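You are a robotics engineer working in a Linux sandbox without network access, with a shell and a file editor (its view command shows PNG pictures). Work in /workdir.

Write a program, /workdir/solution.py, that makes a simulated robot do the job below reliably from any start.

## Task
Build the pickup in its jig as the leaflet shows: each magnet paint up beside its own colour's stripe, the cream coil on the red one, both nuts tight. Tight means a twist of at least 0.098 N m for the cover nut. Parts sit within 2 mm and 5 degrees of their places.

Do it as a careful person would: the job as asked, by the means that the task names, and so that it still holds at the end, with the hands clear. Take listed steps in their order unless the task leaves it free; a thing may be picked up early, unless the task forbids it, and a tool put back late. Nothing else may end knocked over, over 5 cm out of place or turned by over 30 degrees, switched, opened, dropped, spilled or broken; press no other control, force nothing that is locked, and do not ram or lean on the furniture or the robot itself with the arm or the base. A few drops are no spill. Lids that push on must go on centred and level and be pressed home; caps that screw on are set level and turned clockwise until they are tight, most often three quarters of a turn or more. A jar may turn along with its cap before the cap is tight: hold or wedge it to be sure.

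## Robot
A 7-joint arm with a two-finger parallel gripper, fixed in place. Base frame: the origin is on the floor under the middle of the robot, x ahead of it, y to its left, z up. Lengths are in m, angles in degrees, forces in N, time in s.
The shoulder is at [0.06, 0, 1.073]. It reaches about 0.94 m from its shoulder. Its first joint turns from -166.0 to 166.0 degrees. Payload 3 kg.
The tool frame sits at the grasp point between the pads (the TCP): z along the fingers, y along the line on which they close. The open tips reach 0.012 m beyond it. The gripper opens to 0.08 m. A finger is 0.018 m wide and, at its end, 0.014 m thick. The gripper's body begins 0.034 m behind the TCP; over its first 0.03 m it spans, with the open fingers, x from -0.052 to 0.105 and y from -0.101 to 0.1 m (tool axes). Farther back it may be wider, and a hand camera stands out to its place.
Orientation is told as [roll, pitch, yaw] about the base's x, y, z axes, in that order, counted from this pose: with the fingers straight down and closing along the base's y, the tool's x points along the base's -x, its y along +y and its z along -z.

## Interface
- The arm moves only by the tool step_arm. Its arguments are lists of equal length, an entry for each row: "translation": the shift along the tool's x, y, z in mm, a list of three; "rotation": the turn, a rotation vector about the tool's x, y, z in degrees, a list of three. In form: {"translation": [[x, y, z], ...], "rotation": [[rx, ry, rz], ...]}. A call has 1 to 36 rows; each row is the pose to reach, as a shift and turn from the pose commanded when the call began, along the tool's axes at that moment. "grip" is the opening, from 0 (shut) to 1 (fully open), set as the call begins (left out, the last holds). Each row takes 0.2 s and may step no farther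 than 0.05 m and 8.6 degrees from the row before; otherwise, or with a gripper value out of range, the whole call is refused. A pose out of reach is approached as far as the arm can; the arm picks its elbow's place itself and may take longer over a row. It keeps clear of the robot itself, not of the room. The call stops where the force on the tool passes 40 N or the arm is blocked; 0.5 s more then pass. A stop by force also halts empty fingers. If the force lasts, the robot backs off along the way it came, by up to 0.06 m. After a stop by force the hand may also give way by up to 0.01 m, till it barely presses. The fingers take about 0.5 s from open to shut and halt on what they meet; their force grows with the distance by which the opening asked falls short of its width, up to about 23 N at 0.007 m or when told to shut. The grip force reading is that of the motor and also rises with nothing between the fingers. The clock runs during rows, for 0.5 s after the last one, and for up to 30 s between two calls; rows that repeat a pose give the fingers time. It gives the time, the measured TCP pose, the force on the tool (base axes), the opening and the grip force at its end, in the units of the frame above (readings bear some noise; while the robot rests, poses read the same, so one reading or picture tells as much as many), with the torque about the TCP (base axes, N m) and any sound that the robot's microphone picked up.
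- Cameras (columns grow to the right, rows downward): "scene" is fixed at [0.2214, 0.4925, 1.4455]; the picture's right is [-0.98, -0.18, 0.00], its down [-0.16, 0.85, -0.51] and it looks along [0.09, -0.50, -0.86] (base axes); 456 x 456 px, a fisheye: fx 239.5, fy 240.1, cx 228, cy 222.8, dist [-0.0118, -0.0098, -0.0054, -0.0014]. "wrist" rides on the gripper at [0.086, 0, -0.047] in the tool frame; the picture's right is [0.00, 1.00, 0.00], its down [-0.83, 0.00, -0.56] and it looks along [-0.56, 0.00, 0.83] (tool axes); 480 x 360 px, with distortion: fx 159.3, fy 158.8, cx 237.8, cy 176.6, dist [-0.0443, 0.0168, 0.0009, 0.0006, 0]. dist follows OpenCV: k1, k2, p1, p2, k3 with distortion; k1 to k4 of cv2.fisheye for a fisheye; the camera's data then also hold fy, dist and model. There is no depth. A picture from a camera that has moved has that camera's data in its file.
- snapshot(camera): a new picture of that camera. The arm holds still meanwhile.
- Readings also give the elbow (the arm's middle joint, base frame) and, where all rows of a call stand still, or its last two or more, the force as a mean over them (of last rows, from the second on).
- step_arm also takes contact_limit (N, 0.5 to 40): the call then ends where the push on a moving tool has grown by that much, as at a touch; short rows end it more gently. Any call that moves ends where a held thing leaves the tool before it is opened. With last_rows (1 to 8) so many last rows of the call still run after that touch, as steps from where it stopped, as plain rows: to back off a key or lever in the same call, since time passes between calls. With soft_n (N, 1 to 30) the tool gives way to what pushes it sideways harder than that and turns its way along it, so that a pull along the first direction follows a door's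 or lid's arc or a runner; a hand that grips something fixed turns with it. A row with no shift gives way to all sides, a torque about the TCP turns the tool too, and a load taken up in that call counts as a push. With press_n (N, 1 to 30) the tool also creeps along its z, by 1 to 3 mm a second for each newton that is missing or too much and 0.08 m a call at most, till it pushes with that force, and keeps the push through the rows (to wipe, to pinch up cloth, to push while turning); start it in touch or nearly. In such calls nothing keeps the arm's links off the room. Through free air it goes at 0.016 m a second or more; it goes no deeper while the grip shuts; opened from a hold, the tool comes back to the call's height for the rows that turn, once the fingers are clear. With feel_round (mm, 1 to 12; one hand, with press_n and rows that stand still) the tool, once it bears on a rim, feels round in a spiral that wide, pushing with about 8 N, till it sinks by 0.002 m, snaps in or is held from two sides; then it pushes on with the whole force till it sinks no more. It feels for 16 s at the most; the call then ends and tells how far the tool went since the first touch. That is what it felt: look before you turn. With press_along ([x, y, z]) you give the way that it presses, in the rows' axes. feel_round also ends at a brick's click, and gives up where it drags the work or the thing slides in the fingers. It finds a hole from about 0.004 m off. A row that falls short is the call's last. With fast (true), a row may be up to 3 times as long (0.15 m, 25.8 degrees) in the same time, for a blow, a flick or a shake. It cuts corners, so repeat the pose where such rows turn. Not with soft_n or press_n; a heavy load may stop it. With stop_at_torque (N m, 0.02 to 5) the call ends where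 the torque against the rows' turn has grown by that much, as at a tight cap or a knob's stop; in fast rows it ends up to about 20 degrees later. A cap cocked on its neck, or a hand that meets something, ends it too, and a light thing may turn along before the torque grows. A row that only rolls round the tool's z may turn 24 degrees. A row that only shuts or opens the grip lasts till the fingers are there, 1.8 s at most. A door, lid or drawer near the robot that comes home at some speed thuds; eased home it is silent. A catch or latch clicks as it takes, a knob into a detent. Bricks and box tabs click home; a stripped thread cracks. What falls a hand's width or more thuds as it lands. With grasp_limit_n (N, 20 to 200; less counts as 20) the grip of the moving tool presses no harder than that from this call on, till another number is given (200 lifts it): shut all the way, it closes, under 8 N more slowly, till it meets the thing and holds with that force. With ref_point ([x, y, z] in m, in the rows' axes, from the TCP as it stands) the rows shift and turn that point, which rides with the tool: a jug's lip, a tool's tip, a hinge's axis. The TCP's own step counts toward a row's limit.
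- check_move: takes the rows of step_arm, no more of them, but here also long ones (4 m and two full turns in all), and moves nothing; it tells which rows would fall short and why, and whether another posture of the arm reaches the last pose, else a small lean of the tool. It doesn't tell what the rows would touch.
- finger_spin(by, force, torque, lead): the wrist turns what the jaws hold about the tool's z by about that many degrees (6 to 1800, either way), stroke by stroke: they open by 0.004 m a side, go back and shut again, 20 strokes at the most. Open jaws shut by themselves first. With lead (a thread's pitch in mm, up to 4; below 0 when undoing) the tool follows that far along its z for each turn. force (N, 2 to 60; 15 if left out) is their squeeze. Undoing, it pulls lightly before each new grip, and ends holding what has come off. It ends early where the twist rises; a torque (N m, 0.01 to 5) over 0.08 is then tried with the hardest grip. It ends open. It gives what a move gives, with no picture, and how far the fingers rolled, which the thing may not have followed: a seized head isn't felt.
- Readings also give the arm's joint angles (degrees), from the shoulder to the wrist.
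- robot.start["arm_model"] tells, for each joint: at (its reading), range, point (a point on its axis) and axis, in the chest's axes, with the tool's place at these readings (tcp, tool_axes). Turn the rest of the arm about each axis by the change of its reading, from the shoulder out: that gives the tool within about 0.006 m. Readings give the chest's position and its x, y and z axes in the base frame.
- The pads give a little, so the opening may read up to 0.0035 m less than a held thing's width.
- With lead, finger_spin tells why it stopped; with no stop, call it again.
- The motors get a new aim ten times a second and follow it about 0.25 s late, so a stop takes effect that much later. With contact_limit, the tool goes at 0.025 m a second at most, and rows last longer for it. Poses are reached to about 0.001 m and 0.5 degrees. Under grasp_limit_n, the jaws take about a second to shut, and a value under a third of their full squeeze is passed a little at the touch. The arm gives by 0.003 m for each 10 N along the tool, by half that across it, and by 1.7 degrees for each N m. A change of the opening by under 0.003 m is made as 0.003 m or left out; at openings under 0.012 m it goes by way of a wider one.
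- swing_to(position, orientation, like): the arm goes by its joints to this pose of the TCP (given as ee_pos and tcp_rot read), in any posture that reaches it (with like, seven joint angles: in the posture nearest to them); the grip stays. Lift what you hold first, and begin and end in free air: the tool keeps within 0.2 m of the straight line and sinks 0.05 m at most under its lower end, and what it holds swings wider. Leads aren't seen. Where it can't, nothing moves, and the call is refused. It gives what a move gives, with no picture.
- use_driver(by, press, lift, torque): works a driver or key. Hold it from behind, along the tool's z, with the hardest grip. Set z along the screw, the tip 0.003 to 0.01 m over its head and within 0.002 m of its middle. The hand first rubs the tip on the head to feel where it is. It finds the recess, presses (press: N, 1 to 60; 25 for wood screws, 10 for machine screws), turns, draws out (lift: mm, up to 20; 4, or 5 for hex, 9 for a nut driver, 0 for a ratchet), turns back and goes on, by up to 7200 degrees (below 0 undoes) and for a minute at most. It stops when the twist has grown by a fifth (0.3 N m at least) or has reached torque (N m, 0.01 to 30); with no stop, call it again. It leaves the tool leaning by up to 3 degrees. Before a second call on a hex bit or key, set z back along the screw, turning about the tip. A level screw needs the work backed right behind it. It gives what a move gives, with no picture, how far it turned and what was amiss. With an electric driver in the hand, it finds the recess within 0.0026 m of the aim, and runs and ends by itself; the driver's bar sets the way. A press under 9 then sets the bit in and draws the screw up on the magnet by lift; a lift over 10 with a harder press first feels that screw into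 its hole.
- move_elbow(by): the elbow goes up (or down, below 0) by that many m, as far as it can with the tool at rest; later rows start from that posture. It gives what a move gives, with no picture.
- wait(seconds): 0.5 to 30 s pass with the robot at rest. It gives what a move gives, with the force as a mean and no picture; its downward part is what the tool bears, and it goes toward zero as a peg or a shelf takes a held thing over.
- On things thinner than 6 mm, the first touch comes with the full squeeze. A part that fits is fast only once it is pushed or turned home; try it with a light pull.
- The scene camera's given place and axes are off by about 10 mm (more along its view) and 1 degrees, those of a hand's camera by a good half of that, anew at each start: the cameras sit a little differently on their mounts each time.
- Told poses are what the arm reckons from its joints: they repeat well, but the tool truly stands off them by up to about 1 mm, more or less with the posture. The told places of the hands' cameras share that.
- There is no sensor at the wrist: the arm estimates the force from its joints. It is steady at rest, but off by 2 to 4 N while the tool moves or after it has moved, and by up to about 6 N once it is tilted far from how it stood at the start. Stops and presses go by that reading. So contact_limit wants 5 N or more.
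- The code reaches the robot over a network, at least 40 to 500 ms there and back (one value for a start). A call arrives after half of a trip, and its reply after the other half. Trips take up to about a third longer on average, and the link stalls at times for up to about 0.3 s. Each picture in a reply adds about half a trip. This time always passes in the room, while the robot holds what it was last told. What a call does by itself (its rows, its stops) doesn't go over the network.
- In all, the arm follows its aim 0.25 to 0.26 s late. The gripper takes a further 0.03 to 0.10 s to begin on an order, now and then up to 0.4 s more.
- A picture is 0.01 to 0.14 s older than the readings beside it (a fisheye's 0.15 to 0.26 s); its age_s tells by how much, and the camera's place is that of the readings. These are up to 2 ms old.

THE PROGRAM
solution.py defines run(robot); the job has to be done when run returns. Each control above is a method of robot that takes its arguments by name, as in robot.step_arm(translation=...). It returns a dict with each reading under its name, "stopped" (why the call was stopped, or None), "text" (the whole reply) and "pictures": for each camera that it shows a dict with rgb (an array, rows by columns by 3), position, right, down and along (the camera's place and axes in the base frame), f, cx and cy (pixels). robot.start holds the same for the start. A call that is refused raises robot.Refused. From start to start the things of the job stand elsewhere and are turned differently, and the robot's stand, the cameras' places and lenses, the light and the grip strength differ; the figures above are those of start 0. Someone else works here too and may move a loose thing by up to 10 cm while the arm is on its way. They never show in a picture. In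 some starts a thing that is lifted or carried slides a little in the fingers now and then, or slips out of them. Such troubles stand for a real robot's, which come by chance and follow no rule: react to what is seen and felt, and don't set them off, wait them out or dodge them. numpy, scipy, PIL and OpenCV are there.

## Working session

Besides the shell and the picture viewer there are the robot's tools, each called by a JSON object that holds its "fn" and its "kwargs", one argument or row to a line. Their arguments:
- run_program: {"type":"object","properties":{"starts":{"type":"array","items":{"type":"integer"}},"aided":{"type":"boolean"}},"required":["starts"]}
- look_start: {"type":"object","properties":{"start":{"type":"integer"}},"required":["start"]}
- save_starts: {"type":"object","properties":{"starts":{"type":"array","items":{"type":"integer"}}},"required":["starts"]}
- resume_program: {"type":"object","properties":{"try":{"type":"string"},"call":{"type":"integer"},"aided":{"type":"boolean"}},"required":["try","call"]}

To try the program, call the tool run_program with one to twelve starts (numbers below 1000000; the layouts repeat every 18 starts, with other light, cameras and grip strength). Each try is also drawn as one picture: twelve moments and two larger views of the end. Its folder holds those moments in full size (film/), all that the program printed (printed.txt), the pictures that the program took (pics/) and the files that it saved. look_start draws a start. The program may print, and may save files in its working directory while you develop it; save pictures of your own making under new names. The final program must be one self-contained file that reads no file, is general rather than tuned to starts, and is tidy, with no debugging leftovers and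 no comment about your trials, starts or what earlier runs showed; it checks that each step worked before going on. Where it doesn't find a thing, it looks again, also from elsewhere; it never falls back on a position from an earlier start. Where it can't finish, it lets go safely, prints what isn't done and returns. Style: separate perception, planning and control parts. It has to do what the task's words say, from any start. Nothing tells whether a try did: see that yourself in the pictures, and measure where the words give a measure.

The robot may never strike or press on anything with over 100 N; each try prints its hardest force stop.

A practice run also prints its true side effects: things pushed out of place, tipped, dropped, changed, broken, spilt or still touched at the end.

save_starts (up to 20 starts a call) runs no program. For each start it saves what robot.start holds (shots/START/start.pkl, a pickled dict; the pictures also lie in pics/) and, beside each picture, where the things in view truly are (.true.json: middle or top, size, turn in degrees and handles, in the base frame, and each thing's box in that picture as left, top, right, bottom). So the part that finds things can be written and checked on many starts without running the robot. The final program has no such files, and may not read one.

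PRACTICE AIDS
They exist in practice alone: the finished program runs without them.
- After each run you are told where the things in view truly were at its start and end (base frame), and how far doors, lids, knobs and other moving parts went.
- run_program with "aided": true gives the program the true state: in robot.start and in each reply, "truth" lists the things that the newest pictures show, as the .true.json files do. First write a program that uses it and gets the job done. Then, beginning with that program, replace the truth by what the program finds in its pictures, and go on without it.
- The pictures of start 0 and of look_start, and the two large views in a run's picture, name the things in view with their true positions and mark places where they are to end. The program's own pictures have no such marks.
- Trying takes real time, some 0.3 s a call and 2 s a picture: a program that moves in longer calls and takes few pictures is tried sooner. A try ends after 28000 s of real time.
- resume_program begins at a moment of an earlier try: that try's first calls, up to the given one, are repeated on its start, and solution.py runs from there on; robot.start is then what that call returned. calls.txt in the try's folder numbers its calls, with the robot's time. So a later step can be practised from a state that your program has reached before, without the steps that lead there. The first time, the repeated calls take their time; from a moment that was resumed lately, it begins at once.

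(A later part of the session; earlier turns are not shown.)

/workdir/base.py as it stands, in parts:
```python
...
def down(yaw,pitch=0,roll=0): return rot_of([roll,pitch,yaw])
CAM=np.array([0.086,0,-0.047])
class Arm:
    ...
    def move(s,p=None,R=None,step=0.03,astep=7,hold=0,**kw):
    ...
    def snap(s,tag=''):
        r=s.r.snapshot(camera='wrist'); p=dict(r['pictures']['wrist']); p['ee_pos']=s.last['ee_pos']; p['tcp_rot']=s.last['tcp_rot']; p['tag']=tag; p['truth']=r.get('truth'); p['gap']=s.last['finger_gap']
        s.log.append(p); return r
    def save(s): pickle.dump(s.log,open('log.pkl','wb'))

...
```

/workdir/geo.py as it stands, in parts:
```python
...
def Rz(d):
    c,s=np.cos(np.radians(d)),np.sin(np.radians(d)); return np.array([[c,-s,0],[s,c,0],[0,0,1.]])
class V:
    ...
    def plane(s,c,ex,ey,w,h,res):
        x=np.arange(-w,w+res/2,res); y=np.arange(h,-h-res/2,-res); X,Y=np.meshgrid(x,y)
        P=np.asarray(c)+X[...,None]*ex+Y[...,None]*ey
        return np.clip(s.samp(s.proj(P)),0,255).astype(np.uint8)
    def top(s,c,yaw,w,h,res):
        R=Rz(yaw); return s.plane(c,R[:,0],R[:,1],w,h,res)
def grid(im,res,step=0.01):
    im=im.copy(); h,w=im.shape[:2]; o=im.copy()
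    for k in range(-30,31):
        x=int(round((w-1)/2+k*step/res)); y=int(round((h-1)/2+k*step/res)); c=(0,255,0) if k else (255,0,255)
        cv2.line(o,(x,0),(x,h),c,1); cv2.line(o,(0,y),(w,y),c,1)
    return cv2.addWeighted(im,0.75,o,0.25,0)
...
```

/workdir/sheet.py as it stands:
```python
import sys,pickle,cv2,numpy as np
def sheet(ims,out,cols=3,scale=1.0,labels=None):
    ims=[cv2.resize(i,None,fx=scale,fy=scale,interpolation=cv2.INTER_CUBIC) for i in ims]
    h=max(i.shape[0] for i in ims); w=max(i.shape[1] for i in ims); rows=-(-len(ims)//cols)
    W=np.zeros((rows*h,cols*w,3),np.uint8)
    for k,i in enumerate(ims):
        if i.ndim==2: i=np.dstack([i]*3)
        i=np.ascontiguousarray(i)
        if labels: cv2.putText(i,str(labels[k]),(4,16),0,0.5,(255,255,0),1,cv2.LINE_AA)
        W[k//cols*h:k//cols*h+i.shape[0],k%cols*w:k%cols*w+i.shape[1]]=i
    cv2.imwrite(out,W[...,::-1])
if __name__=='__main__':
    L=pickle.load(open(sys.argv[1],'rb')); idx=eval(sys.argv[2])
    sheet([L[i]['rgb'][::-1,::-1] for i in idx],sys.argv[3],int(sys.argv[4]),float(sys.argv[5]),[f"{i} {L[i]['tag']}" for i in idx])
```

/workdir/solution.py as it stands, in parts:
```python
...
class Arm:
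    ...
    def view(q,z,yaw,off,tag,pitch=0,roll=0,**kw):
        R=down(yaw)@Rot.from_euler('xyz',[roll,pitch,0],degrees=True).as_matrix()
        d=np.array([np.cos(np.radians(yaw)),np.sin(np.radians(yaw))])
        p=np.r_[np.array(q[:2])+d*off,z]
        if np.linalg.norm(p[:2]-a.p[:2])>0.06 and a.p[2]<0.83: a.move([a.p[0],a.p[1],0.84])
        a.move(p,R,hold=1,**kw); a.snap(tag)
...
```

View /workdir/v/a.png

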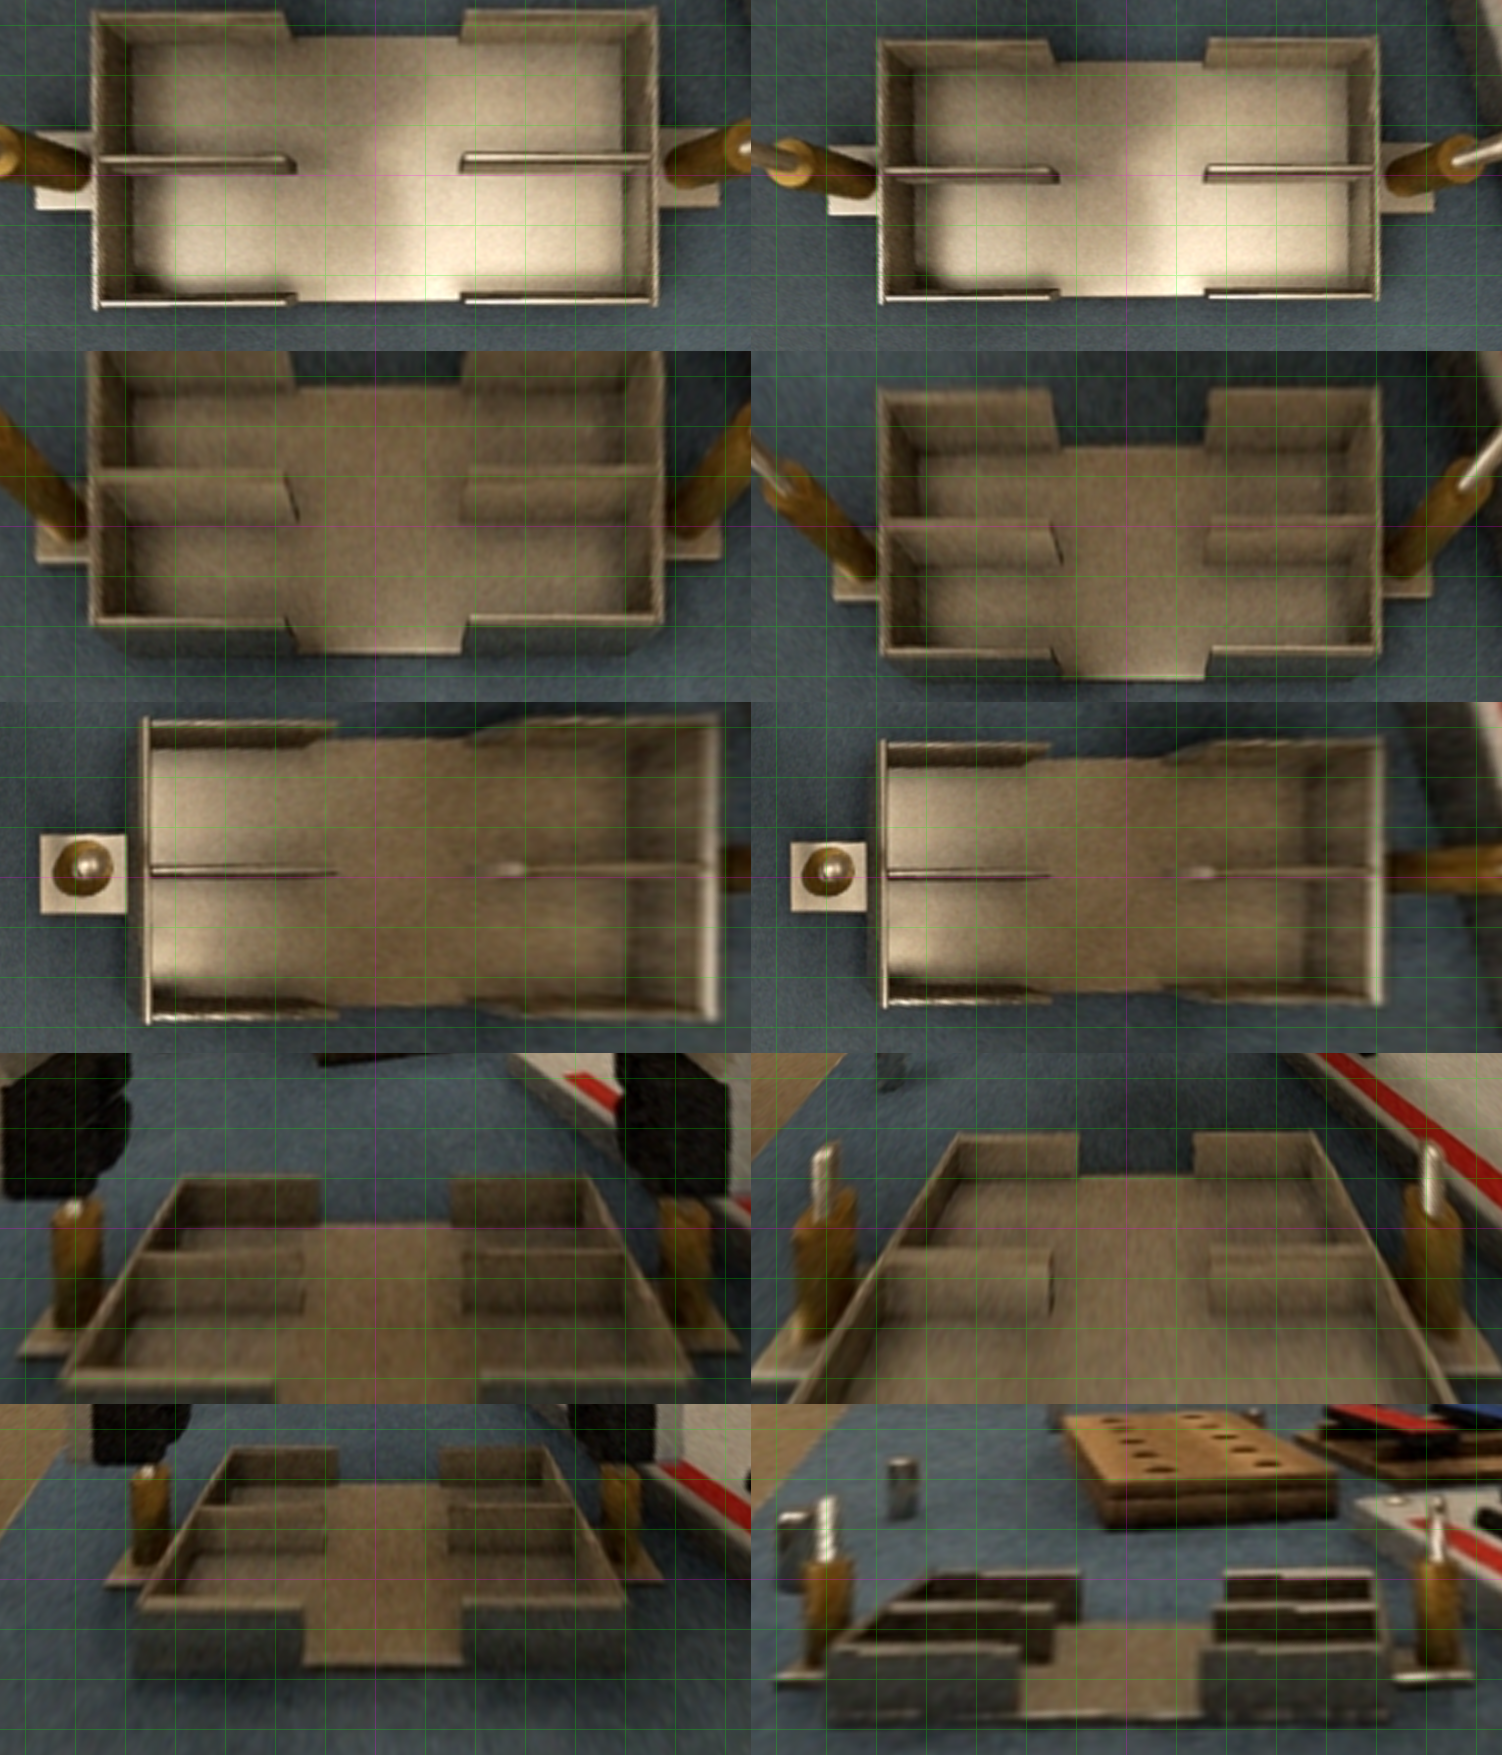

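```bash
cd /workdir; cat > t2.py <<'E'
from geo import *
L=pickle.load(open('runs/004_start1/log.pkl','rb')); x=np.load('x1.npy')
Vs=[V(p,x[:6]) for p in L]
r=0.0002
def br(i): return (255*(i/255.)**0.55).astype(np.uint8)
ims=[grid(br(Vs[i].top(c,y,0.075,0.033,r)),r) for i,c,y in ((28,[0.36,0.245,0.754],34),(34,[0.523,0.336,0.754],7),(40,[0.458,0.498,0.756],-51),(43,[0.458,0.498,0.756],-51),(47,[0.202,0.631,0.76],-42),(46,[0.238,0.672,0.76],-42),(52,[0.467,0.399,0.751],-45),(54,[0.384,0.561,0.745],-45))]
def side(i,c,y,o):
    R=Rz(y); return grid(br(Vs[i].plane(np.array(c)+R[:,1]*o,R[:,0],np.array([0,0,1]),0.075,0.033,r)),r)
ims+=[side(30,[0.36,0.245,0.75],34,0.0115),side(42,[0.458,0.498,0.75],-51,-0.029)]
sheet(ims,'v/a.png',2)
E
python3 t2.py
```

```text
(no output)
```

View /workdir/v/a.png

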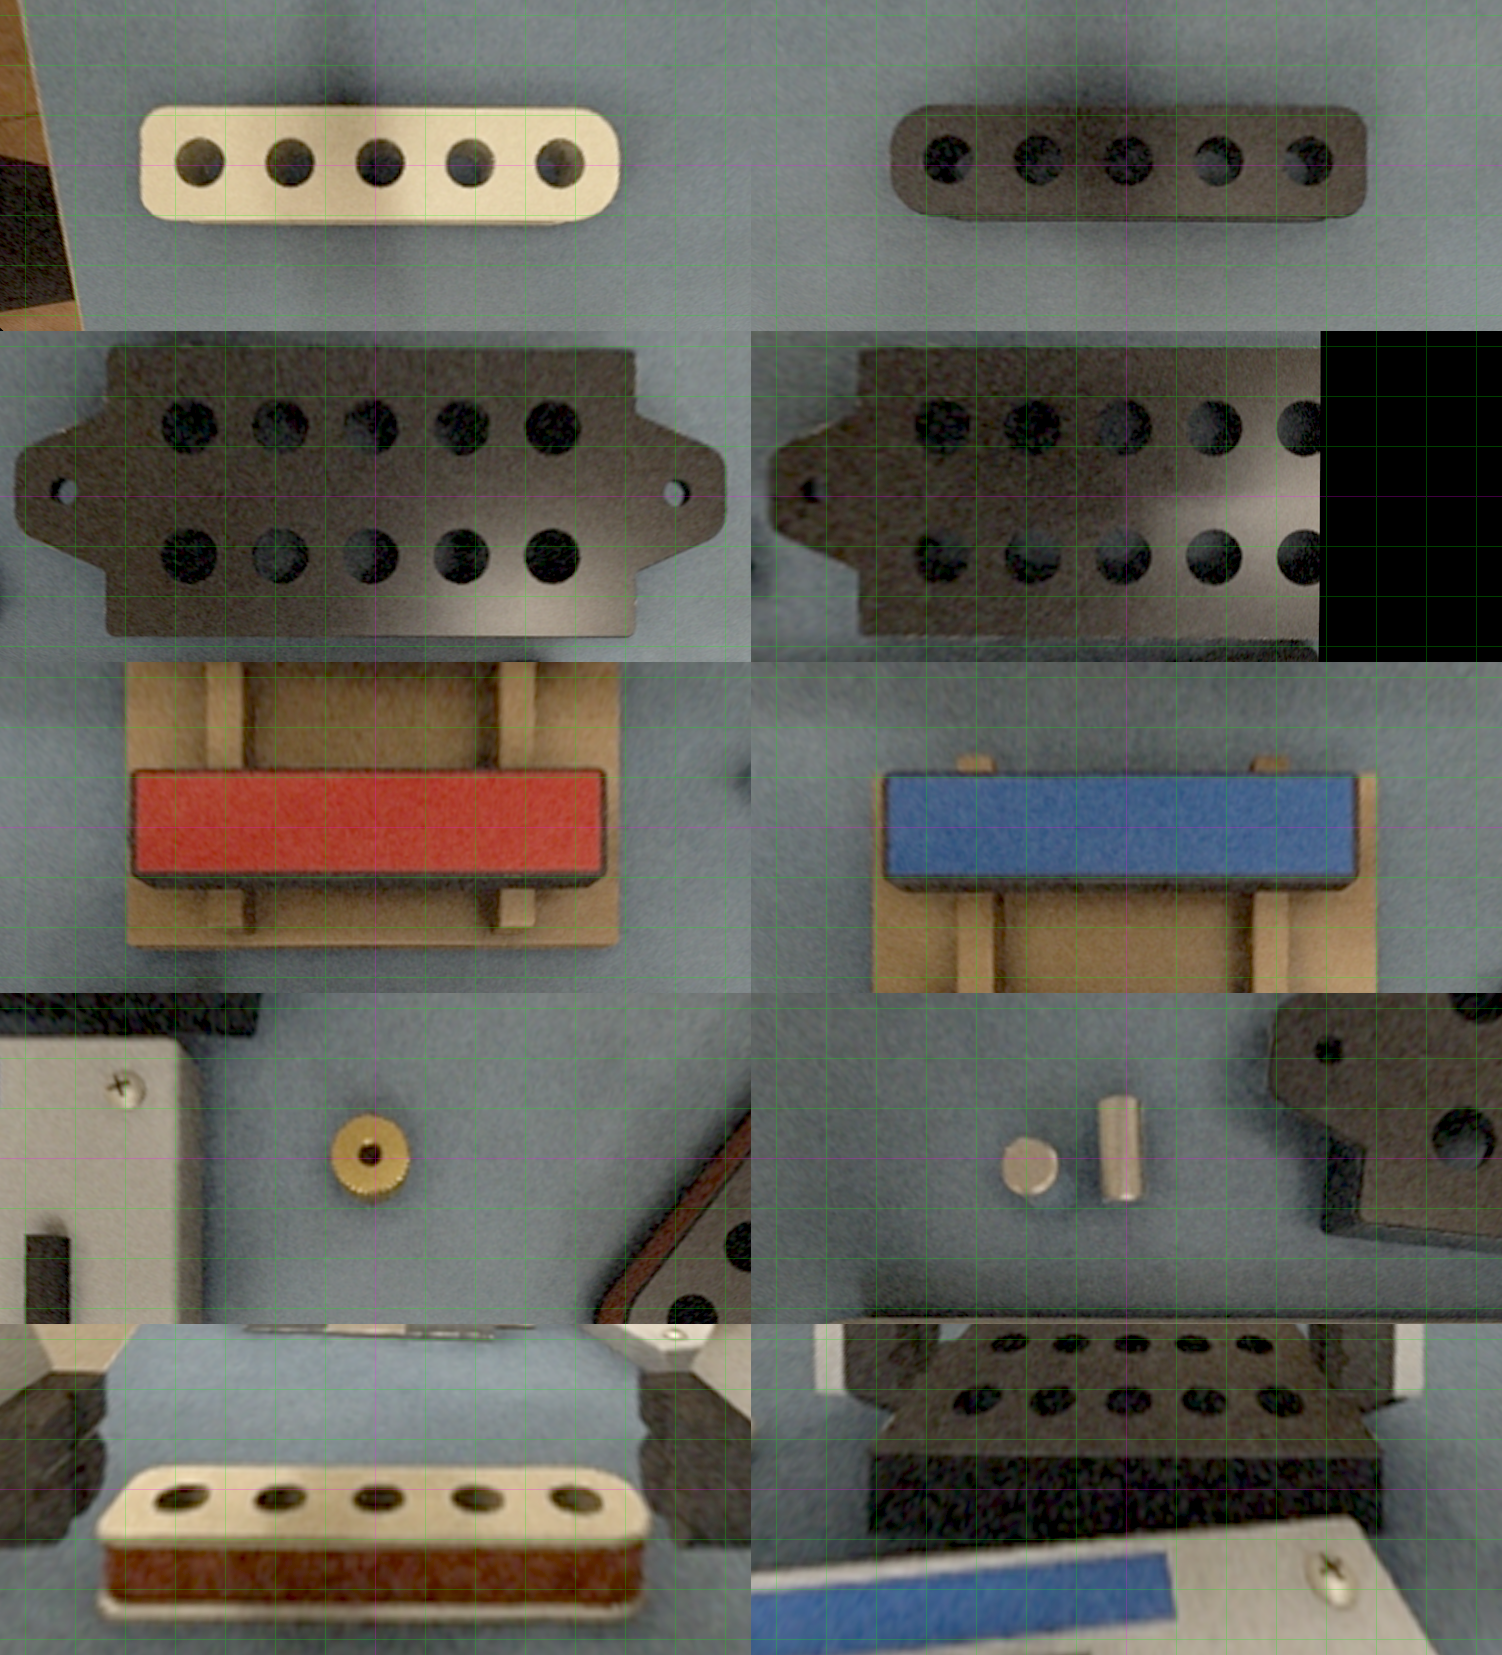

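```bash
cd /workdir; cat base.py > solution.py; cat >> solution.py <<'E'
def run(robot):
    a=Arm(robot)
    an=np.radians(34.15); M=np.array([[0,1,0],[-np.cos(an),0,-np.sin(an)],[-np.sin(an),0,np.cos(an)]]).T
    def rep(tag):
        p=a.snap(tag)['pictures']['wrist']; A=np.array([p['right'],p['down'],p['along']]).T; R=A@M.T
        t=p['position']-R@CAM
        print(tag,a.last['time_s'],'cam-cmd',np.round((t-a.p)*1000,2),np.round(Rot.from_matrix(R@a.R.T).as_rotvec(degrees=True),2),'ee-cmd',np.round((a.last['ee_pos']-a.p)*1000,1),'z',round(t[2],4),a.last['ft_force'],a.last['finger_gap'],a.last['grip_force'])
    a.move([0.30,0.30,0.9],down(45)); rep('far'); rep('far'); rep('far')
    a.move([0.24,0.24,0.8],down(45)); rep('m'); rep('m')
    a.move([0.30,0.30,0.8],down(45)); rep('m'); rep('m')
    for d in ([0.3,0,0],[0.3,0,0],[-0.3,0,0],[-0.3,0,0],[0,0.3,0],[0,-0.3,0],[0,0,-0.3],[0,0,0.3],[1,0,0],[-1,0,0]):
        a.move(a.p+np.array(d)/1000); rep(str(d))
    a.move([0.19,0.44,0.8],down(45),grip=0); a.move([0.19,0.44,0.76],step=0.01); rep('near')
    for z in (0.755,0.753,0.752,0.751,0.750,0.749,0.748,0.746):
        a.move([0.19,0.44,z],hold=2); rep('touch %.4f'%z)
    a.move([0.19,0.44,0.76]); rep('up')
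    r=a.move([0.19,0.44,0.745],step=0.002,contact_limit=6); print(r['text']); rep('cl')
    a.move(a.p+[0,0,0.01]); rep('up')
    for g in (0.1,0.16,0.12,0.2,0.17,0.4):
        r=a.move(grip=g); print(g,r['finger_gap'],r['time_s'])
    # tilt tests
    for tilt,q in ((45,[0.17,0.42]),(55,[0.17,0.42]),(-30,[0.36,0.36])):
        a.move([a.p[0],a.p[1],0.86]); R=down(45 if tilt>0 else 125)@Rot.from_euler('y',-tilt,degrees=True).as_matrix()
        if tilt>0: R=down(135)@Rot.from_euler('y',-tilt,degrees=True).as_matrix()
        else: R=down(135)@Rot.from_euler('y',-tilt,degrees=True).as_matrix(); q=[0.10,0.51]
        print('tool x',R[:,0])
        a.move(q+[0.86],R); a.move(q+[0.80]); r=a.move(q+[0.745],step=0.003,contact_limit=8); print(tilt,r['ee_pos'],r['tcp_rot'],r['ft_force'],r['wrist_torque']); rep('tilt'); robot.snapshot(camera='scene')
    a.move([a.p[0],a.p[1],0.9]); a.move([0.35,0.45,1.0],down(45),grip=1)
    a.save()
E
```

```text
(no output)
```

{"fn": "run_program", "kwargs": {
  "starts": [1],
  "aided": true
}}

```text
start 1: the program ran to its end; ended at 94 s after 81 calls; force stops 1, the hardest at 40 N; side effects: none; picture: runs/005_start1/film.png
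truly, at the start (base frame, m): baseplate middle [0.262, 0.376, 0.758], turned -153.0 degrees; red magnet middle [0.202, 0.631, 0.757], turned -42.0 degrees; cream coil middle [0.36, 0.245, 0.747], turned 34.0 degrees; blue magnet middle [0.238, 0.672, 0.757], turned -42.0 degrees; black coil middle [0.523, 0.336, 0.747], turned -173.0 degrees; pole piece middle [0.148, 0.387, 0.75], turned -150.0 degrees; pole piece middle [0.385, 0.626, 0.75], turned -118.0 degrees; pole piece middle [0.292, 0.581, 0.75], turned 114.0 degrees; pole piece middle [0.129, 0.772, 0.75], turned 140.0 degrees; pole piece middle [0.369, 0.567, 0.75], turned -177.0 degrees; pole piece middle [0.107, 0.457, 0.75], turned 2.0 degrees; pole piece middle [0.325, 0.508, 0.762], turned 40.0 degrees; pole piece middle [0.139, 0.626, 0.75], turned 107.0 degrees; pole piece middle [0.384, 0.561, 0.745], turned 139.0 degrees; pickup cover middle [0.458, 0.498, 0.748], turned 129.0 degrees; cover nut middle [0.467, 0.399, 0.745], turned 127.0 degrees
truly, at the end (base frame, m): baseplate middle [0.263, 0.374, 0.758], turned -152.0 degrees; red magnet middle [0.202, 0.631, 0.757], turned -42.0 degrees; cream coil middle [0.36, 0.245, 0.747], turned 34.0 degrees; blue magnet middle [0.238, 0.672, 0.757], turned -42.0 degrees; black coil middle [0.523, 0.336, 0.747], turned -173.0 degrees; pole piece middle [0.385, 0.626, 0.75], turned -118.0 degrees; pole piece middle [0.292, 0.581, 0.75], turned 114.0 degrees; pole piece middle [0.129, 0.772, 0.75], turned 140.0 degrees; pole piece middle [0.017, 0.636, 0.75], turned 35.0 degrees; pole piece middle [0.369, 0.567, 0.75], turned -177.0 degrees; pole piece middle [0.107, 0.457, 0.75], turned 2.0 degrees; pole piece middle [0.325, 0.508, 0.762], turned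 40.0 degrees; pole piece middle [0.139, 0.626, 0.75], turned 107.0 degrees; pole piece middle [0.384, 0.561, 0.745], turned 139.0 degrees; pickup cover middle [0.458, 0.498, 0.748], turned 129.0 degrees; cover nut middle [0.467, 0.399, 0.745], turned 127.0 degrees
522]
up 48.1 cam-cmd [0.16 1.68 0.45] [ 0.07 -0.07 -0.09] ee-cmd [0. 0. 0.] z 0.7527 [-3.8, -1.9, 8.1] 0.0 30.2
stopped stopped in row 3: the force on the tool changed by as much as was asked; the commanded pose now lies on the row's line, as far along as the tool got
time_s: 50.1
ee_pos: [0.1898, 0.4399, 0.7523]
tcp_rot: [0.2, 0.0, 44.9]
ft_force: [-0.1, -0.5, 1.6]
wrist_torque: [0.28, -0.01, -0.03]
finger_gap: 0.0
grip_force: 30.0
joint angles: [77.5, 26.4, -2.7, 142.2, 6.9, 11.4, 23.5]
elbow: [0.1099, 0.2078, 1.319]
joints allow a turn about the tool's z of: [130.0, -280.0]
chest position: [0.0, -0.0002, 1.0732]
chest axes: [[1.0, 0.0, 0.0], [0.0, 1.0, 0.0], [0.0, 0.0, 1.0]]
stopped in row 3: the force on the tool changed by as much as was asked; the commanded pose now lies on the row's line, as far along as the tool got
cl 50.1 cam-cmd [1.05 1.93 0.51] [ 0.11 -0.08 -0.08] ee-cmd [0. 0. 0.] z 0.7528 [-0.1, -0.5, 1.6] 0.0 30.0
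up 51.7 cam-cmd [1.16 2.03 0.52] [ 0.14 -0.07 -0.09] ee-cmd [ 0.6  0.4 -0.6] z 0.7628 [0.6, -1.6, 0.6] 0.0 30.4
0.1 0.008 53.5
0.16 0.013 54.8
0.12 0.01 56.4
0.2 0.016 57.5
0.17 0.013 59.1
0.4 0.032 60.4
tool x [ 0.5        -0.5        -0.70710678]
stopped stopped in row 8: the force on the tool changed by as much as was asked; the commanded pose now lies on the row's line, as far along as the tool got
45 [0.1704, 0.4203, 0.7837] [-0.2, -43.9, 134.9] [0.0, -1.2, 4.1] [-0.41, -0.37, -0.04]
tilt 69.8 cam-cmd [-0.14  1.29  0.21] [0.12 0.09 0.05] ee-cmd [0. 0. 0.] z 0.7839 [0.0, -1.2, 4.1] 0.032 0.1
tool x [ 0.40557979 -0.40557979 -0.81915204]
stopped stopped in row 2: the force on the tool passed its limit at 40 N (the readings are from after the stop); the commanded pose is now the measured one
stopped stopped in row 3: the force on the tool changed by as much as was asked; the commanded pose now lies on the row's line, as far along as the tool got
55 [0.1702, 0.4203, 0.8039] [0.0, -54.9, 135.1] [-1.5, -1.0, 4.0] [-0.39, -0.3, -0.16]
tilt 76.6 cam-cmd [0.32 1.07 0.68] [ 0.12  0.1  -0.1 ] ee-cmd [0. 0. 0.] z 0.8046 [-1.5, -1.0, 4.0] 0.032 0.0
tool x [ 0.61237244 -0.61237244  0.5       ]
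stopped stopped in row 13: the force on the tool changed by as much as was asked; the commanded pose now lies on the row's line, as far along as the tool got
-30 [0.0993, 0.5093, 0.7712] [0.3, 29.0, 135.5] [0.7, -0.7, 1.1] [0.3, 0.08, -0.08]
tilt 87.3 cam-cmd [-0.34  1.67  0.08] [ 0.04  0.08 -0.06] ee-cmd [0. 0. 0.] z 0.7713 [0.7, -0.7, 1.1] 0.032 0.1
```

```bash
cd /workdir; head -34 runs/005_start1/printed.txt | cut -c1-190; ls runs/005_start1/pics | grep scene.png; python3 -c "
from sheet import *
import glob
sheet([cv2.imread(f)[0:200,200:420,::-1] for f in sorted(glob.glob('runs/005_start1/pics/*scene.png'))],'v/a.png',4,2)"
```

```text
far 2.1 cam-cmd [-0.34  1.33  0.02] [ 0.22  0.01 -0.05] ee-cmd [-0.7 -0.2 -0.2] z 0.9 [-0.1, -1.4, 1.1] 0.08 0.0
far 2.1 cam-cmd [-0.4   1.38  0.1 ] [ 0.21  0.01 -0.09] ee-cmd [-0.7 -0.2 -0.2] z 0.9001 [-0.1, -1.4, 1.1] 0.08 0.0
far 2.1 cam-cmd [-0.4   1.38  0.11] [ 0.21  0.01 -0.1 ] ee-cmd [-0.7 -0.2 -0.2] z 0.9001 [-0.1, -1.4, 1.1] 0.08 0.0
m 5.7 cam-cmd [-0.52  1.16 -0.64] [ 0.19  0.04 -0.1 ] ee-cmd [-0.9 -0.2 -0.8] z 0.7994 [0.9, -0.6, -0.5] 0.08 0.1
m 5.7 cam-cmd [-0.52  1.26 -0.54] [ 0.19  0.04 -0.1 ] ee-cmd [-0.9 -0.2 -0.8] z 0.7995 [0.9, -0.6, -0.5] 0.08 0.1
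m 8.3 cam-cmd [ 0.06  1.57 -0.17] [ 0.16  0.04 -0.08] ee-cmd [ 0.3 -0.1 -0.4] z 0.7998 [1.3, -1.3, -0.2] 0.08 0.1
m 8.3 cam-cmd [-0.02  1.48 -0.12] [ 0.19  0.02 -0.08] ee-cmd [ 0.3 -0.1 -0.4] z 0.7999 [1.3, -1.3, -0.2] 0.08 0.1
[0.3, 0, 0] 10.5 cam-cmd [-0.32  1.48 -0.13] [ 0.19  0.02 -0.08] ee-cmd [-0.5 -0.1 -0.3] z 0.7999 [0.8, -1.1, -0.1] 0.08 0.1
[0.3, 0, 0] 12.3 cam-cmd [-0.62  1.48 -0.13] [ 0.18  0.02 -0.08] ee-cmd [-0.8 -0.1 -0.3] z 0.7999 [0.9, -1.1, -0.2] 0.08 0.0
[-0.3, 0, 0] 13.9 cam-cmd [-0.32  1.48 -0.13] [ 0.19  0.02 -0.09] ee-cmd [-0.5 -0.1 -0.3] z 0.7999 [0.9, -1.2, -0.3] 0.08 0.1
[-0.3, 0, 0] 15.5 cam-cmd [-0.02  1.48 -0.13] [ 0.19  0.02 -0.09] ee-cmd [-0.2 -0.1 -0.3] z 0.7999 [0.8, -1.2, 0.0] 0.08 0.0
[0, 0.3, 0] 17.2 cam-cmd [-0.02  1.18 -0.13] [ 0.19  0.02 -0.09] ee-cmd [-0.2 -0.4 -0.3] z 0.7999 [1.0, -1.1, -0.3] 0.08 0.0
[0, -0.3, 0] 18.8 cam-cmd [-0.02  1.48 -0.13] [ 0.19  0.02 -0.09] ee-cmd [-0.2 -0.1 -0.3] z 0.7999 [1.0, -1.1, 0.0] 0.08 0.0
[0, 0, -0.3] 20.4 cam-cmd [-0.02  1.48  0.17] [ 0.19  0.02 -0.08] ee-cmd [-0.2 -0.1 -0. ] z 0.7999 [0.8, -1.1, -0.2] 0.08 0.1
[0, 0, 0.3] 22.1 cam-cmd [-0.02  1.48 -0.13] [ 0.19  0.02 -0.09] ee-cmd [-0.2 -0.1 -0.3] z 0.7999 [0.8, -1.1, -0.2] 0.08 0.2
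[1, 0, 0] 23.8 cam-cmd [-0.32  2.07 -0.22] [ 0.2   0.03 -0.1 ] ee-cmd [-0.3  0.4 -0.3] z 0.7998 [0.7, -0.6, 0.2] 0.08 0.0
[-1, 0, 0] 25.5 cam-cmd [-0.03  1.67 -0.25] [ 0.18  0.04 -0.08] ee-cmd [-0.3  0.1 -0.5] z 0.7997 [0.3, -1.3, 0.3] 0.08 0.1
near 30.1 cam-cmd [-0.08  1.66 -0.11] [ 0.27  0.08 -0.16] ee-cmd [-0.3  0.1 -0.3] z 0.7599 [1.2, 0.8, 0.9] 0.0 30.0
touch 0.7550 32.1 cam-cmd [-0.15  1.73 -0.09] [ 0.26  0.07 -0.18] ee-cmd [-0.4  0.  -0.1] z 0.7549 [0.3, 0.3, 0.1] 0.0 29.8
touch 0.7530 34.2 cam-cmd [-0.26  1.63  0.1 ] [ 0.26  0.08 -0.18] ee-cmd [-0.4  0.  -0.4] z 0.7531 [0.2, -0.4, 0.3] 0.0 30.2
touch 0.7520 36.3 cam-cmd [-0.33  1.7   0.69] [ 0.23  0.05 -0.19] ee-cmd [-0.5  0.   0.2] z 0.7527 [0.1, -0.9, 1.7] 0.0 30.0
touch 0.7510 38.3 cam-cmd [-0.31  1.67  1.68] [ 0.2   0.03 -0.19] ee-cmd [-0.5  0.   1.2] z 0.7527 [-0.2, -1.8, 5.2] 0.0 29.8
touch 0.7500 40.3 cam-cmd [-0.31  1.66  2.68] [ 0.2   0.03 -0.2 ] ee-cmd [-0.5  0.   2.2] z 0.7527 [-0.6, -2.5, 8.0] 0.0 30.9
touch 0.7490 42.4 cam-cmd [-0.29  1.75  3.58] [ 0.19  0.02 -0.21] ee-cmd [-0.5  0.   3.2] z 0.7526 [-0.8, -3.4, 10.6] 0.0 30.0
short [0.19  0.44  0.748] [0.1895, 0.44, 0.7522]
touch 0.7480 44.4 cam-cmd [0.21 1.75 0.38] [ 0.12 -0.05 -0.01] ee-cmd [0. 0. 0.] z 0.7526 [-1.1, -4.5, 13.5] 0.0 30.4
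short [0.19  0.44  0.746] [0.1895, 0.44, 0.7522]
touch 0.7460 46.4 cam-cmd [0.18 1.68 0.38] [ 0.09 -0.09  0.  ] ee-cmd [0. 0. 0.] z 0.7526 [-5.6, -8.6, 29.0] 0.0 29.9
short [0.19 0.44 0.76] [0.1895, 0.44, 0.7522]
up 48.1 cam-cmd [0.16 1.68 0.45] [ 0.07 -0.07 -0.09] ee-cmd [0. 0. 0.] z 0.7527 [-3.8, -1.9, 8.1] 0.0 30.2
stopped stopped in row 3: the force on the tool changed by as much as was asked; the commanded pose now lies on the row's line, as far along as the tool got
time_s: 50.1
ee_pos: [0.1898, 0.4399, 0.7523]
tcp_rot: [0.2, 0.0, 44.9]
000_scene.png
078_scene.png
085_scene.png
092_scene.png
```

View /workdir/v/a.png

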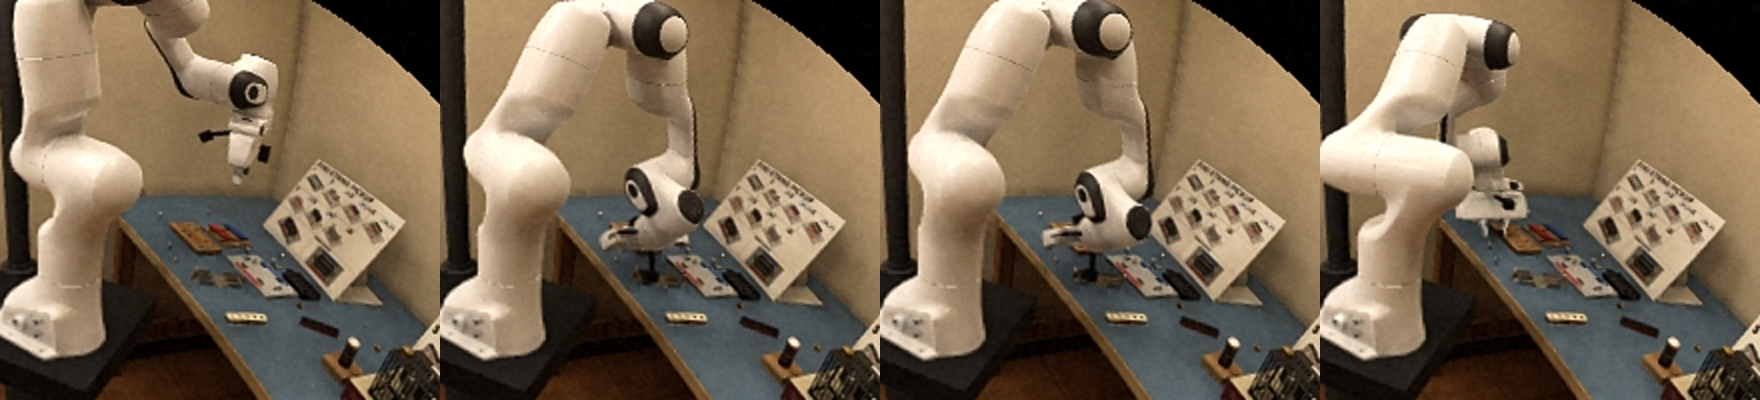

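```bash
cd /workdir; mkdir -p src; cat > src/p1_camera.py <<'E'
"""Builds the five-string pickup in its jig, following the leaflet.

The file has four parts: geometry of the work, perception, planning and control.
Lengths are in metres and angles in degrees, in the robot's base frame unless stated.
"""
from dataclasses import dataclass, field, replace

import cv2
import numpy as np
from scipy import ndimage
from scipy.optimize import least_squares
from scipy.spatial.transform import Rotation

MM = 0.001
UP = np.array([0.0, 0.0, 1.0])
BENCH_Z = 0.74
SHOULDER = np.array([0.06, 0.0, 1.073])

# The hand: nominal camera mount (columns: right, down, along) and fingers, in the tool frame.
CAMERA_AT = np.array([0.086, 0.0, -0.047])
CAMERA_AXES = Rotation.from_euler("y", -34.15, degrees=True).as_matrix() @ np.array(
    [[0.0, -1.0, 0.0], [1.0, 0.0, 0.0], [0.0, 0.0, 1.0]])
FINGERS_DOWN = np.diag([-1.0, 1.0, -1.0])
TIP = 12.3 * MM
FULL_GAP = 0.08


def turn(axis, degrees):
    return Rotation.from_euler(axis, degrees, degrees=True).as_matrix()


def wrap(angle, period=360.0):
    return (angle + period / 2) % period - period / 2


def heading(yaw):
    return np.array([np.cos(np.radians(yaw)), np.sin(np.radians(yaw)), 0.0])


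def bearing(vector):
    return float(np.degrees(np.arctan2(vector[1], vector[0])))


def flat_distance(a, b):
    return float(np.hypot(a[0] - b[0], a[1] - b[1]))


@dataclass(frozen=True)
class Pose:
    """A rigid placement: origin p and axes R."""
    p: np.ndarray
    R: np.ndarray = field(default_factory=lambda: np.eye(3))

    @staticmethod
    def level(p, yaw=0.0):
        return Pose(np.array(p, float), turn("z", yaw))

    @staticmethod
    def tool(p, yaw, lean=0.0):
        """Fingers down, the camera looking along yaw; a positive lean raises the camera's side."""
        return Pose(np.array(p, float), turn("z", yaw) @ FINGERS_DOWN @ turn("y", lean))

    def __matmul__(self, other):
        return Pose(self.p + self.R @ other.p, self.R @ other.R)

    def inverse(self):
        return Pose(-self.R.T @ self.p, self.R.T)

    def at(self, points):
        return np.asarray(points, float) @ self.R.T + self.p

    def local(self, points):
        return (np.asarray(points, float) - self.p) @ self.R

    def shifted(self, by):
        return Pose(self.p + by, self.R)

    def lifted(self, by):
        return self.shifted(by * UP)

    def at_height(self, z):
        return self.lifted(z - self.p[2])

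    def angle_to(self, other):
        return float(np.degrees(Rotation.from_matrix(self.R.T @ other.R).magnitude()))

    @property
    def yaw(self):
        """Heading of the frame, read from its y axis, so that it suits parts and the tool alike."""
        return wrap(bearing(self.R[:, 1]) - 90.0)

    @property
    def tilt(self):
        return float(np.degrees(np.arccos(min(1.0, abs(self.R[2, 2])))))


E
cat > src/p2_view.py <<'E'
# ======================================================================================
# Perception: pictures
# ======================================================================================

class View:
    """A picture with its camera; `mount` corrects the hand camera's told place (3 shifts, 3 turns)."""

    def __init__(self, picture, mount=np.zeros(6), gap=FULL_GAP):
        self.lens = picture
        self.gap = gap
        self.rgb = picture["rgb"].astype(np.float32)
        left, _, right = np.linalg.svd(np.array([picture[k] for k in ("right", "down", "along")], float).T)
        self.told = Pose(np.array(picture["position"], float), left @ right)
        self.tool = self.told @ Pose(CAMERA_AT, CAMERA_AXES).inverse()
        self.remount(mount)

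    def remount(self, mount):
        self.camera = self.told @ Pose(np.array(mount[:3]), Rotation.from_rotvec(mount[3:]).as_matrix())

    def project(self, points):
        q = self.camera.local(points)
        depth = np.maximum(q[..., 2], 1e-4)
        x, y = q[..., 0] / depth, q[..., 1] / depth
        r2 = x * x + y * y
        if self.lens["model"] == "fisheye":
            theta = np.arctan(np.sqrt(r2))
            bent = theta * (1 + sum(k * theta ** (2 * i + 2) for i, k in enumerate(self.lens["dist"])))
            x, y = (c * bent / np.sqrt(r2 + 1e-12) for c in (x, y))
        else:
            k1, k2, p1, p2, k3 = self.lens["dist"]
            radial = 1 + r2 * (k1 + r2 * (k2 + r2 * k3))
            x, y = (x * radial + 2 * p1 * x * y + p2 * (r2 + 2 * x * x),
                    y * radial + p1 * (r2 + 2 * y * y) + 2 * p2 * x * y)
        pixels = np.stack([self.lens["f"] * x + self.lens["cx"], self.lens["fy"] * y + self.lens["cy"]], -1)
        return np.clip(pixels, -5000, 5000)

    def sample(self, pixels):
        pixels = pixels.astype(np.float32)
        return cv2.remap(self.rgb, pixels[..., 0], pixels[..., 1], cv2.INTER_CUBIC, borderMode=cv2.BORDER_REPLICATE)

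    def sees(self, points, margin=4):
        """Which points are in the picture and not behind the hand."""
        pixels = self.project(points)
        height, width = self.rgb.shape[:2]
        seen = (pixels > margin).all(-1) & (pixels[..., 0] < width - 1 - margin) & (pixels[..., 1] < height - 1 - margin)
        if self.lens["model"] == "fisheye":
            return seen & (np.hypot(pixels[..., 0] - width / 2, pixels[..., 1] - height / 2) < 0.55 * width)
        eye = self.tool.local(self.camera.p)
        ray = self.tool.local(points) - eye
        ray = np.where(np.abs(ray) < 1e-9, 1e-9, ray)
        half = self.gap / 2
        hand = [((-0.04, -0.11, -0.08), (0.024, 0.11, -0.031))]
        for side in (-1, 1):
            hand += [((-0.011, side * (half - 0.002), -0.012), (0.011, side * (half + 0.016), TIP + 0.002)),
                     ((-0.013, side * (half - 0.001), -0.04), (0.013, side * (half + 0.028), -0.006))]
        for one, other in hand:
            a, b = (np.array(one) - eye) / ray, (np.array(other) - eye) / ray
            enter, leave = np.minimum(a, b).max(-1), np.maximum(a, b).min(-1)
            seen &= ~((enter < leave) & (enter > 0) & (enter < 1))
        return seen


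def tint_of(rgb):
    """Log brightness, redness and blueness; exposure and colour cast only add constants to these."""
    red, green, blue = np.moveaxis(np.log(np.maximum(rgb, 0) + 8.0), -1, 0)
    return np.stack([(red + green + blue) / 3, red - green, blue - green], -1)


def ramp(value, low, high):
    return np.clip((value - low) / (high - low), 0.0, 1.0).astype(np.float32)


class Sheet:
    """A level grid in the plane of `frame`, on which pictures are laid out as if seen from above."""

    def __init__(self, frame, half_x, half_y, cell):
        self.frame, self.cell = frame, cell
        self.x = np.arange(-round(half_x / cell), round(half_x / cell) + 1) * cell
        self.y = np.arange(-round(half_y / cell), round(half_y / cell) + 1) * cell
        x, y = np.meshgrid(self.x, self.y)
        self.points = frame.at(np.stack([x, y, np.zeros_like(x)], -1))

    def lay(self, view, z=None):
        """The picture's colours at height z, and where it shows anything."""
        points = self.points if z is None else self.points + (z - self.frame.p[2]) * UP
        return view.sample(view.project(points)), view.sees(points)

    def index(self, points):
        """Column and row (fractional) of points."""
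        local = self.frame.local(points)
        return np.stack([(local[..., 0] - self.x[0]) / self.cell, (local[..., 1] - self.y[0]) / self.cell], -1)

    def search(self, layers, score, yaws, count=1, apart=0.05):
        """Best placements [(score, pose)] of a pattern; score(mean) rates it by means over its rectangles."""
        size = int(np.hypot(*layers.shape[:2])) + 1
        centre = np.array(layers.shape[1::-1]) / 2 - 0.5
        best = np.full(layers.shape[:2], -np.inf, np.float32)
        best_yaw = np.zeros(layers.shape[:2], np.float32)
        for yaw in yaws:
            spin = cv2.getRotationMatrix2D(tuple(centre), float(yaw), 1.0)
            spin[:, 2] += size / 2 - centre
            turned = [cv2.warpAffine(layers[..., i], spin, (size, size)) for i in range(layers.shape[2])]

            def mean(layer, x, y, length, width):
                box = tuple(2 * int(side * MM / self.cell / 2) + 1 for side in (length, width))
                shift = (-round(y * MM / self.cell), -round(x * MM / self.cell))
                return np.roll(cv2.blur(turned[layer], box), shift, (0, 1))

            rated = cv2.warpAffine(score(mean).astype(np.float32), spin, layers.shape[1::-1],
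                                   flags=cv2.INTER_LINEAR | cv2.WARP_INVERSE_MAP)
            best_yaw[rated > best] = yaw
            best = np.maximum(best, rated)
        return [(value, Pose.level(self.points[spot], self.frame.yaw + best_yaw[spot]))
                for value, spot in self.peaks(best, count, apart)]

    def peaks(self, rated, count, apart):
        rated, found = rated.copy(), []
        for _ in range(count):
            spot = np.unravel_index(np.argmax(rated), rated.shape)
            found.append((float(rated[spot]), spot))
            cv2.circle(rated, (int(spot[1]), int(spot[0])), round(apart / self.cell), -1e9, -1)
        return found


E
cat > src/p3_jig.py <<'E'
JIG_Z = BENCH_Z + 12 * MM
def spot_jig(view):
    """Likely places [(score, pose)] of the jig: a pale plate between a red and a blue stripe."""
    reach = view.camera.p + 0.45 * view.camera.R[:, 2]
    sheet = Sheet(Pose.level([reach[0], reach[1], JIG_Z]), 0.6, 0.6, 4 * MM)
    colours, seen = sheet.lay(view)
    tint = tint_of(colours)
    layers = np.dstack([tint[..., 0], tint[..., 1], tint[..., 2] - tint[..., 1], np.ones_like(seen)]) * seen[..., None]

    def score(mean):
        def over(layer, *box):
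            return mean(layer, *box) / np.maximum(mean(3, *box), 0.2)

        plate, red, blue = (0, 0, 130, 44), (0, -43, 116, 6), (0, 43, 116, 6)
        ends = (over(1, -80, -43, 20, 6) + over(1, 80, -43, 20, 6)) / 2
        cues = [over(1, *red) - np.maximum(over(1, *plate), ends), over(2, *blue) - over(2, *plate),
                over(0, *plate) - over(0, *blue) + 0.2, over(0, *plate) - over(0, *red) + 0.2]
        shown = np.minimum(np.minimum(mean(3, *red), mean(3, *blue)), mean(3, *plate))
        return (0.7 * np.minimum.reduce(cues) + 0.3 * cues[0]) * ramp(shown, 0.3, 0.7)

    return sheet.search(layers.astype(np.float32), score, range(0, 360, 5), count=3, apart=0.1)
E
cat src/p1_camera.py src/p2_view.py src/p3_jig.py > m.py; cat > t3.py <<'E'
from m import *
import pickle,time
for i in range(18):
    s=pickle.load(open(f'shots/{i}/start.pkl','rb')); t=time.time(); o=[]
    for c in ('wrist','scene'):
        v=View(s['pictures'][c]); o+=[f"{a:.2f} {p.p[0]:.3f} {p.p[1]:.3f} {p.yaw:.0f}" for a,p in spot_jig(v)[:2]]
    print(i,' | '.join(o),round(time.time()-t,1))
print(CAMERA_AXES.T, v.tool.p)
E
python3 t3.py
```

```text
0 0.39 0.442 0.473 -45 | 0.35 0.658 0.489 140 | 0.76 0.439 0.472 -45 | 0.39 0.335 0.644 -45 2.5
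1 0.89 0.355 0.479 -45 | 0.39 0.347 0.807 105 | 0.44 0.812 -0.105 85 | 0.34 0.772 -0.009 -45 3.4
2 0.69 0.579 0.260 -45 | 0.51 0.427 0.420 135 | 0.36 -0.264 -0.612 160 | 0.33 -0.472 -0.744 0 2.7
3 0.57 0.726 0.183 -90 | 0.30 0.714 0.351 -170 | 0.75 0.724 0.215 -90 | 0.36 0.784 0.479 -95 2.3
4 0.68 0.374 0.574 -45 | 0.40 0.258 0.754 155 | 0.76 0.380 0.572 -45 | 0.41 0.288 0.748 165 2.4
5 0.81 0.633 0.284 -90 | 0.36 0.693 0.508 80 | 0.73 0.636 0.274 -90 | 0.36 0.408 0.258 -115 2.4
6 0.67 0.504 0.398 -45 | 0.40 0.360 0.546 135 | 0.48 1.117 -0.114 -35 | 0.48 0.985 -0.182 85 2.4
7 0.77 0.347 0.542 -45 | 0.36 0.235 0.758 -60 | 0.28 0.678 0.091 90 | 0.22 0.734 -0.005 155 2.8
8 0.63 0.555 0.335 -45 | 0.49 0.419 0.491 150 | 0.56 0.568 0.325 -45 | 0.31 0.468 0.473 -180 2.9
9 0.56 0.382 0.568 -50 | 0.38 0.250 0.392 -20 | 0.50 0.961 0.044 -40 | 0.42 0.829 -0.024 80 3.7
10 0.96 0.579 0.288 -90 | 0.33 0.615 0.488 95 | 0.48 0.667 -0.525 -90 | 0.45 0.559 -0.429 0 4.0
11 0.93 0.489 0.483 -45 | 0.30 0.617 0.647 120 | 0.48 1.103 -0.077 -55 | 0.46 0.967 -0.137 85 3.9
12 0.35 0.572 0.633 130 | 0.33 0.148 0.161 105 | 0.79 0.310 0.591 -45 | 0.37 0.206 0.783 -45 4.0
13 0.55 0.509 0.321 -45 | 0.33 0.449 0.501 -60 | 0.75 0.485 0.341 -45 | 0.39 0.421 0.517 -55 4.0
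14 0.38 0.690 0.284 -90 | 0.32 0.854 0.148 90 | 0.63 0.688 0.293 -90 | 0.32 0.752 0.493 -130 3.6
15 0.40 0.490 0.391 -45 | 0.36 0.398 0.535 140 | 0.64 0.507 0.395 -45 | 0.45 0.475 0.607 -50 3.6
16 0.63 0.391 0.582 -45 | 0.35 0.291 0.790 -30 | 0.50 1.021 0.071 -50 | 0.48 0.873 -0.001 85 3.5
17 0.96 0.484 0.343 -45 | 0.71 1.048 -0.245 30 | 0.58 0.505 0.311 -45 | 0.44 0.485 0.547 -50 3.5
[[ 0.          1.          0.        ]
 [-0.82757077  0.         -0.5613614 ]
 [-0.5613614   0.          0.82757077]] [0.24203261 0.63596469 1.34997994]
```

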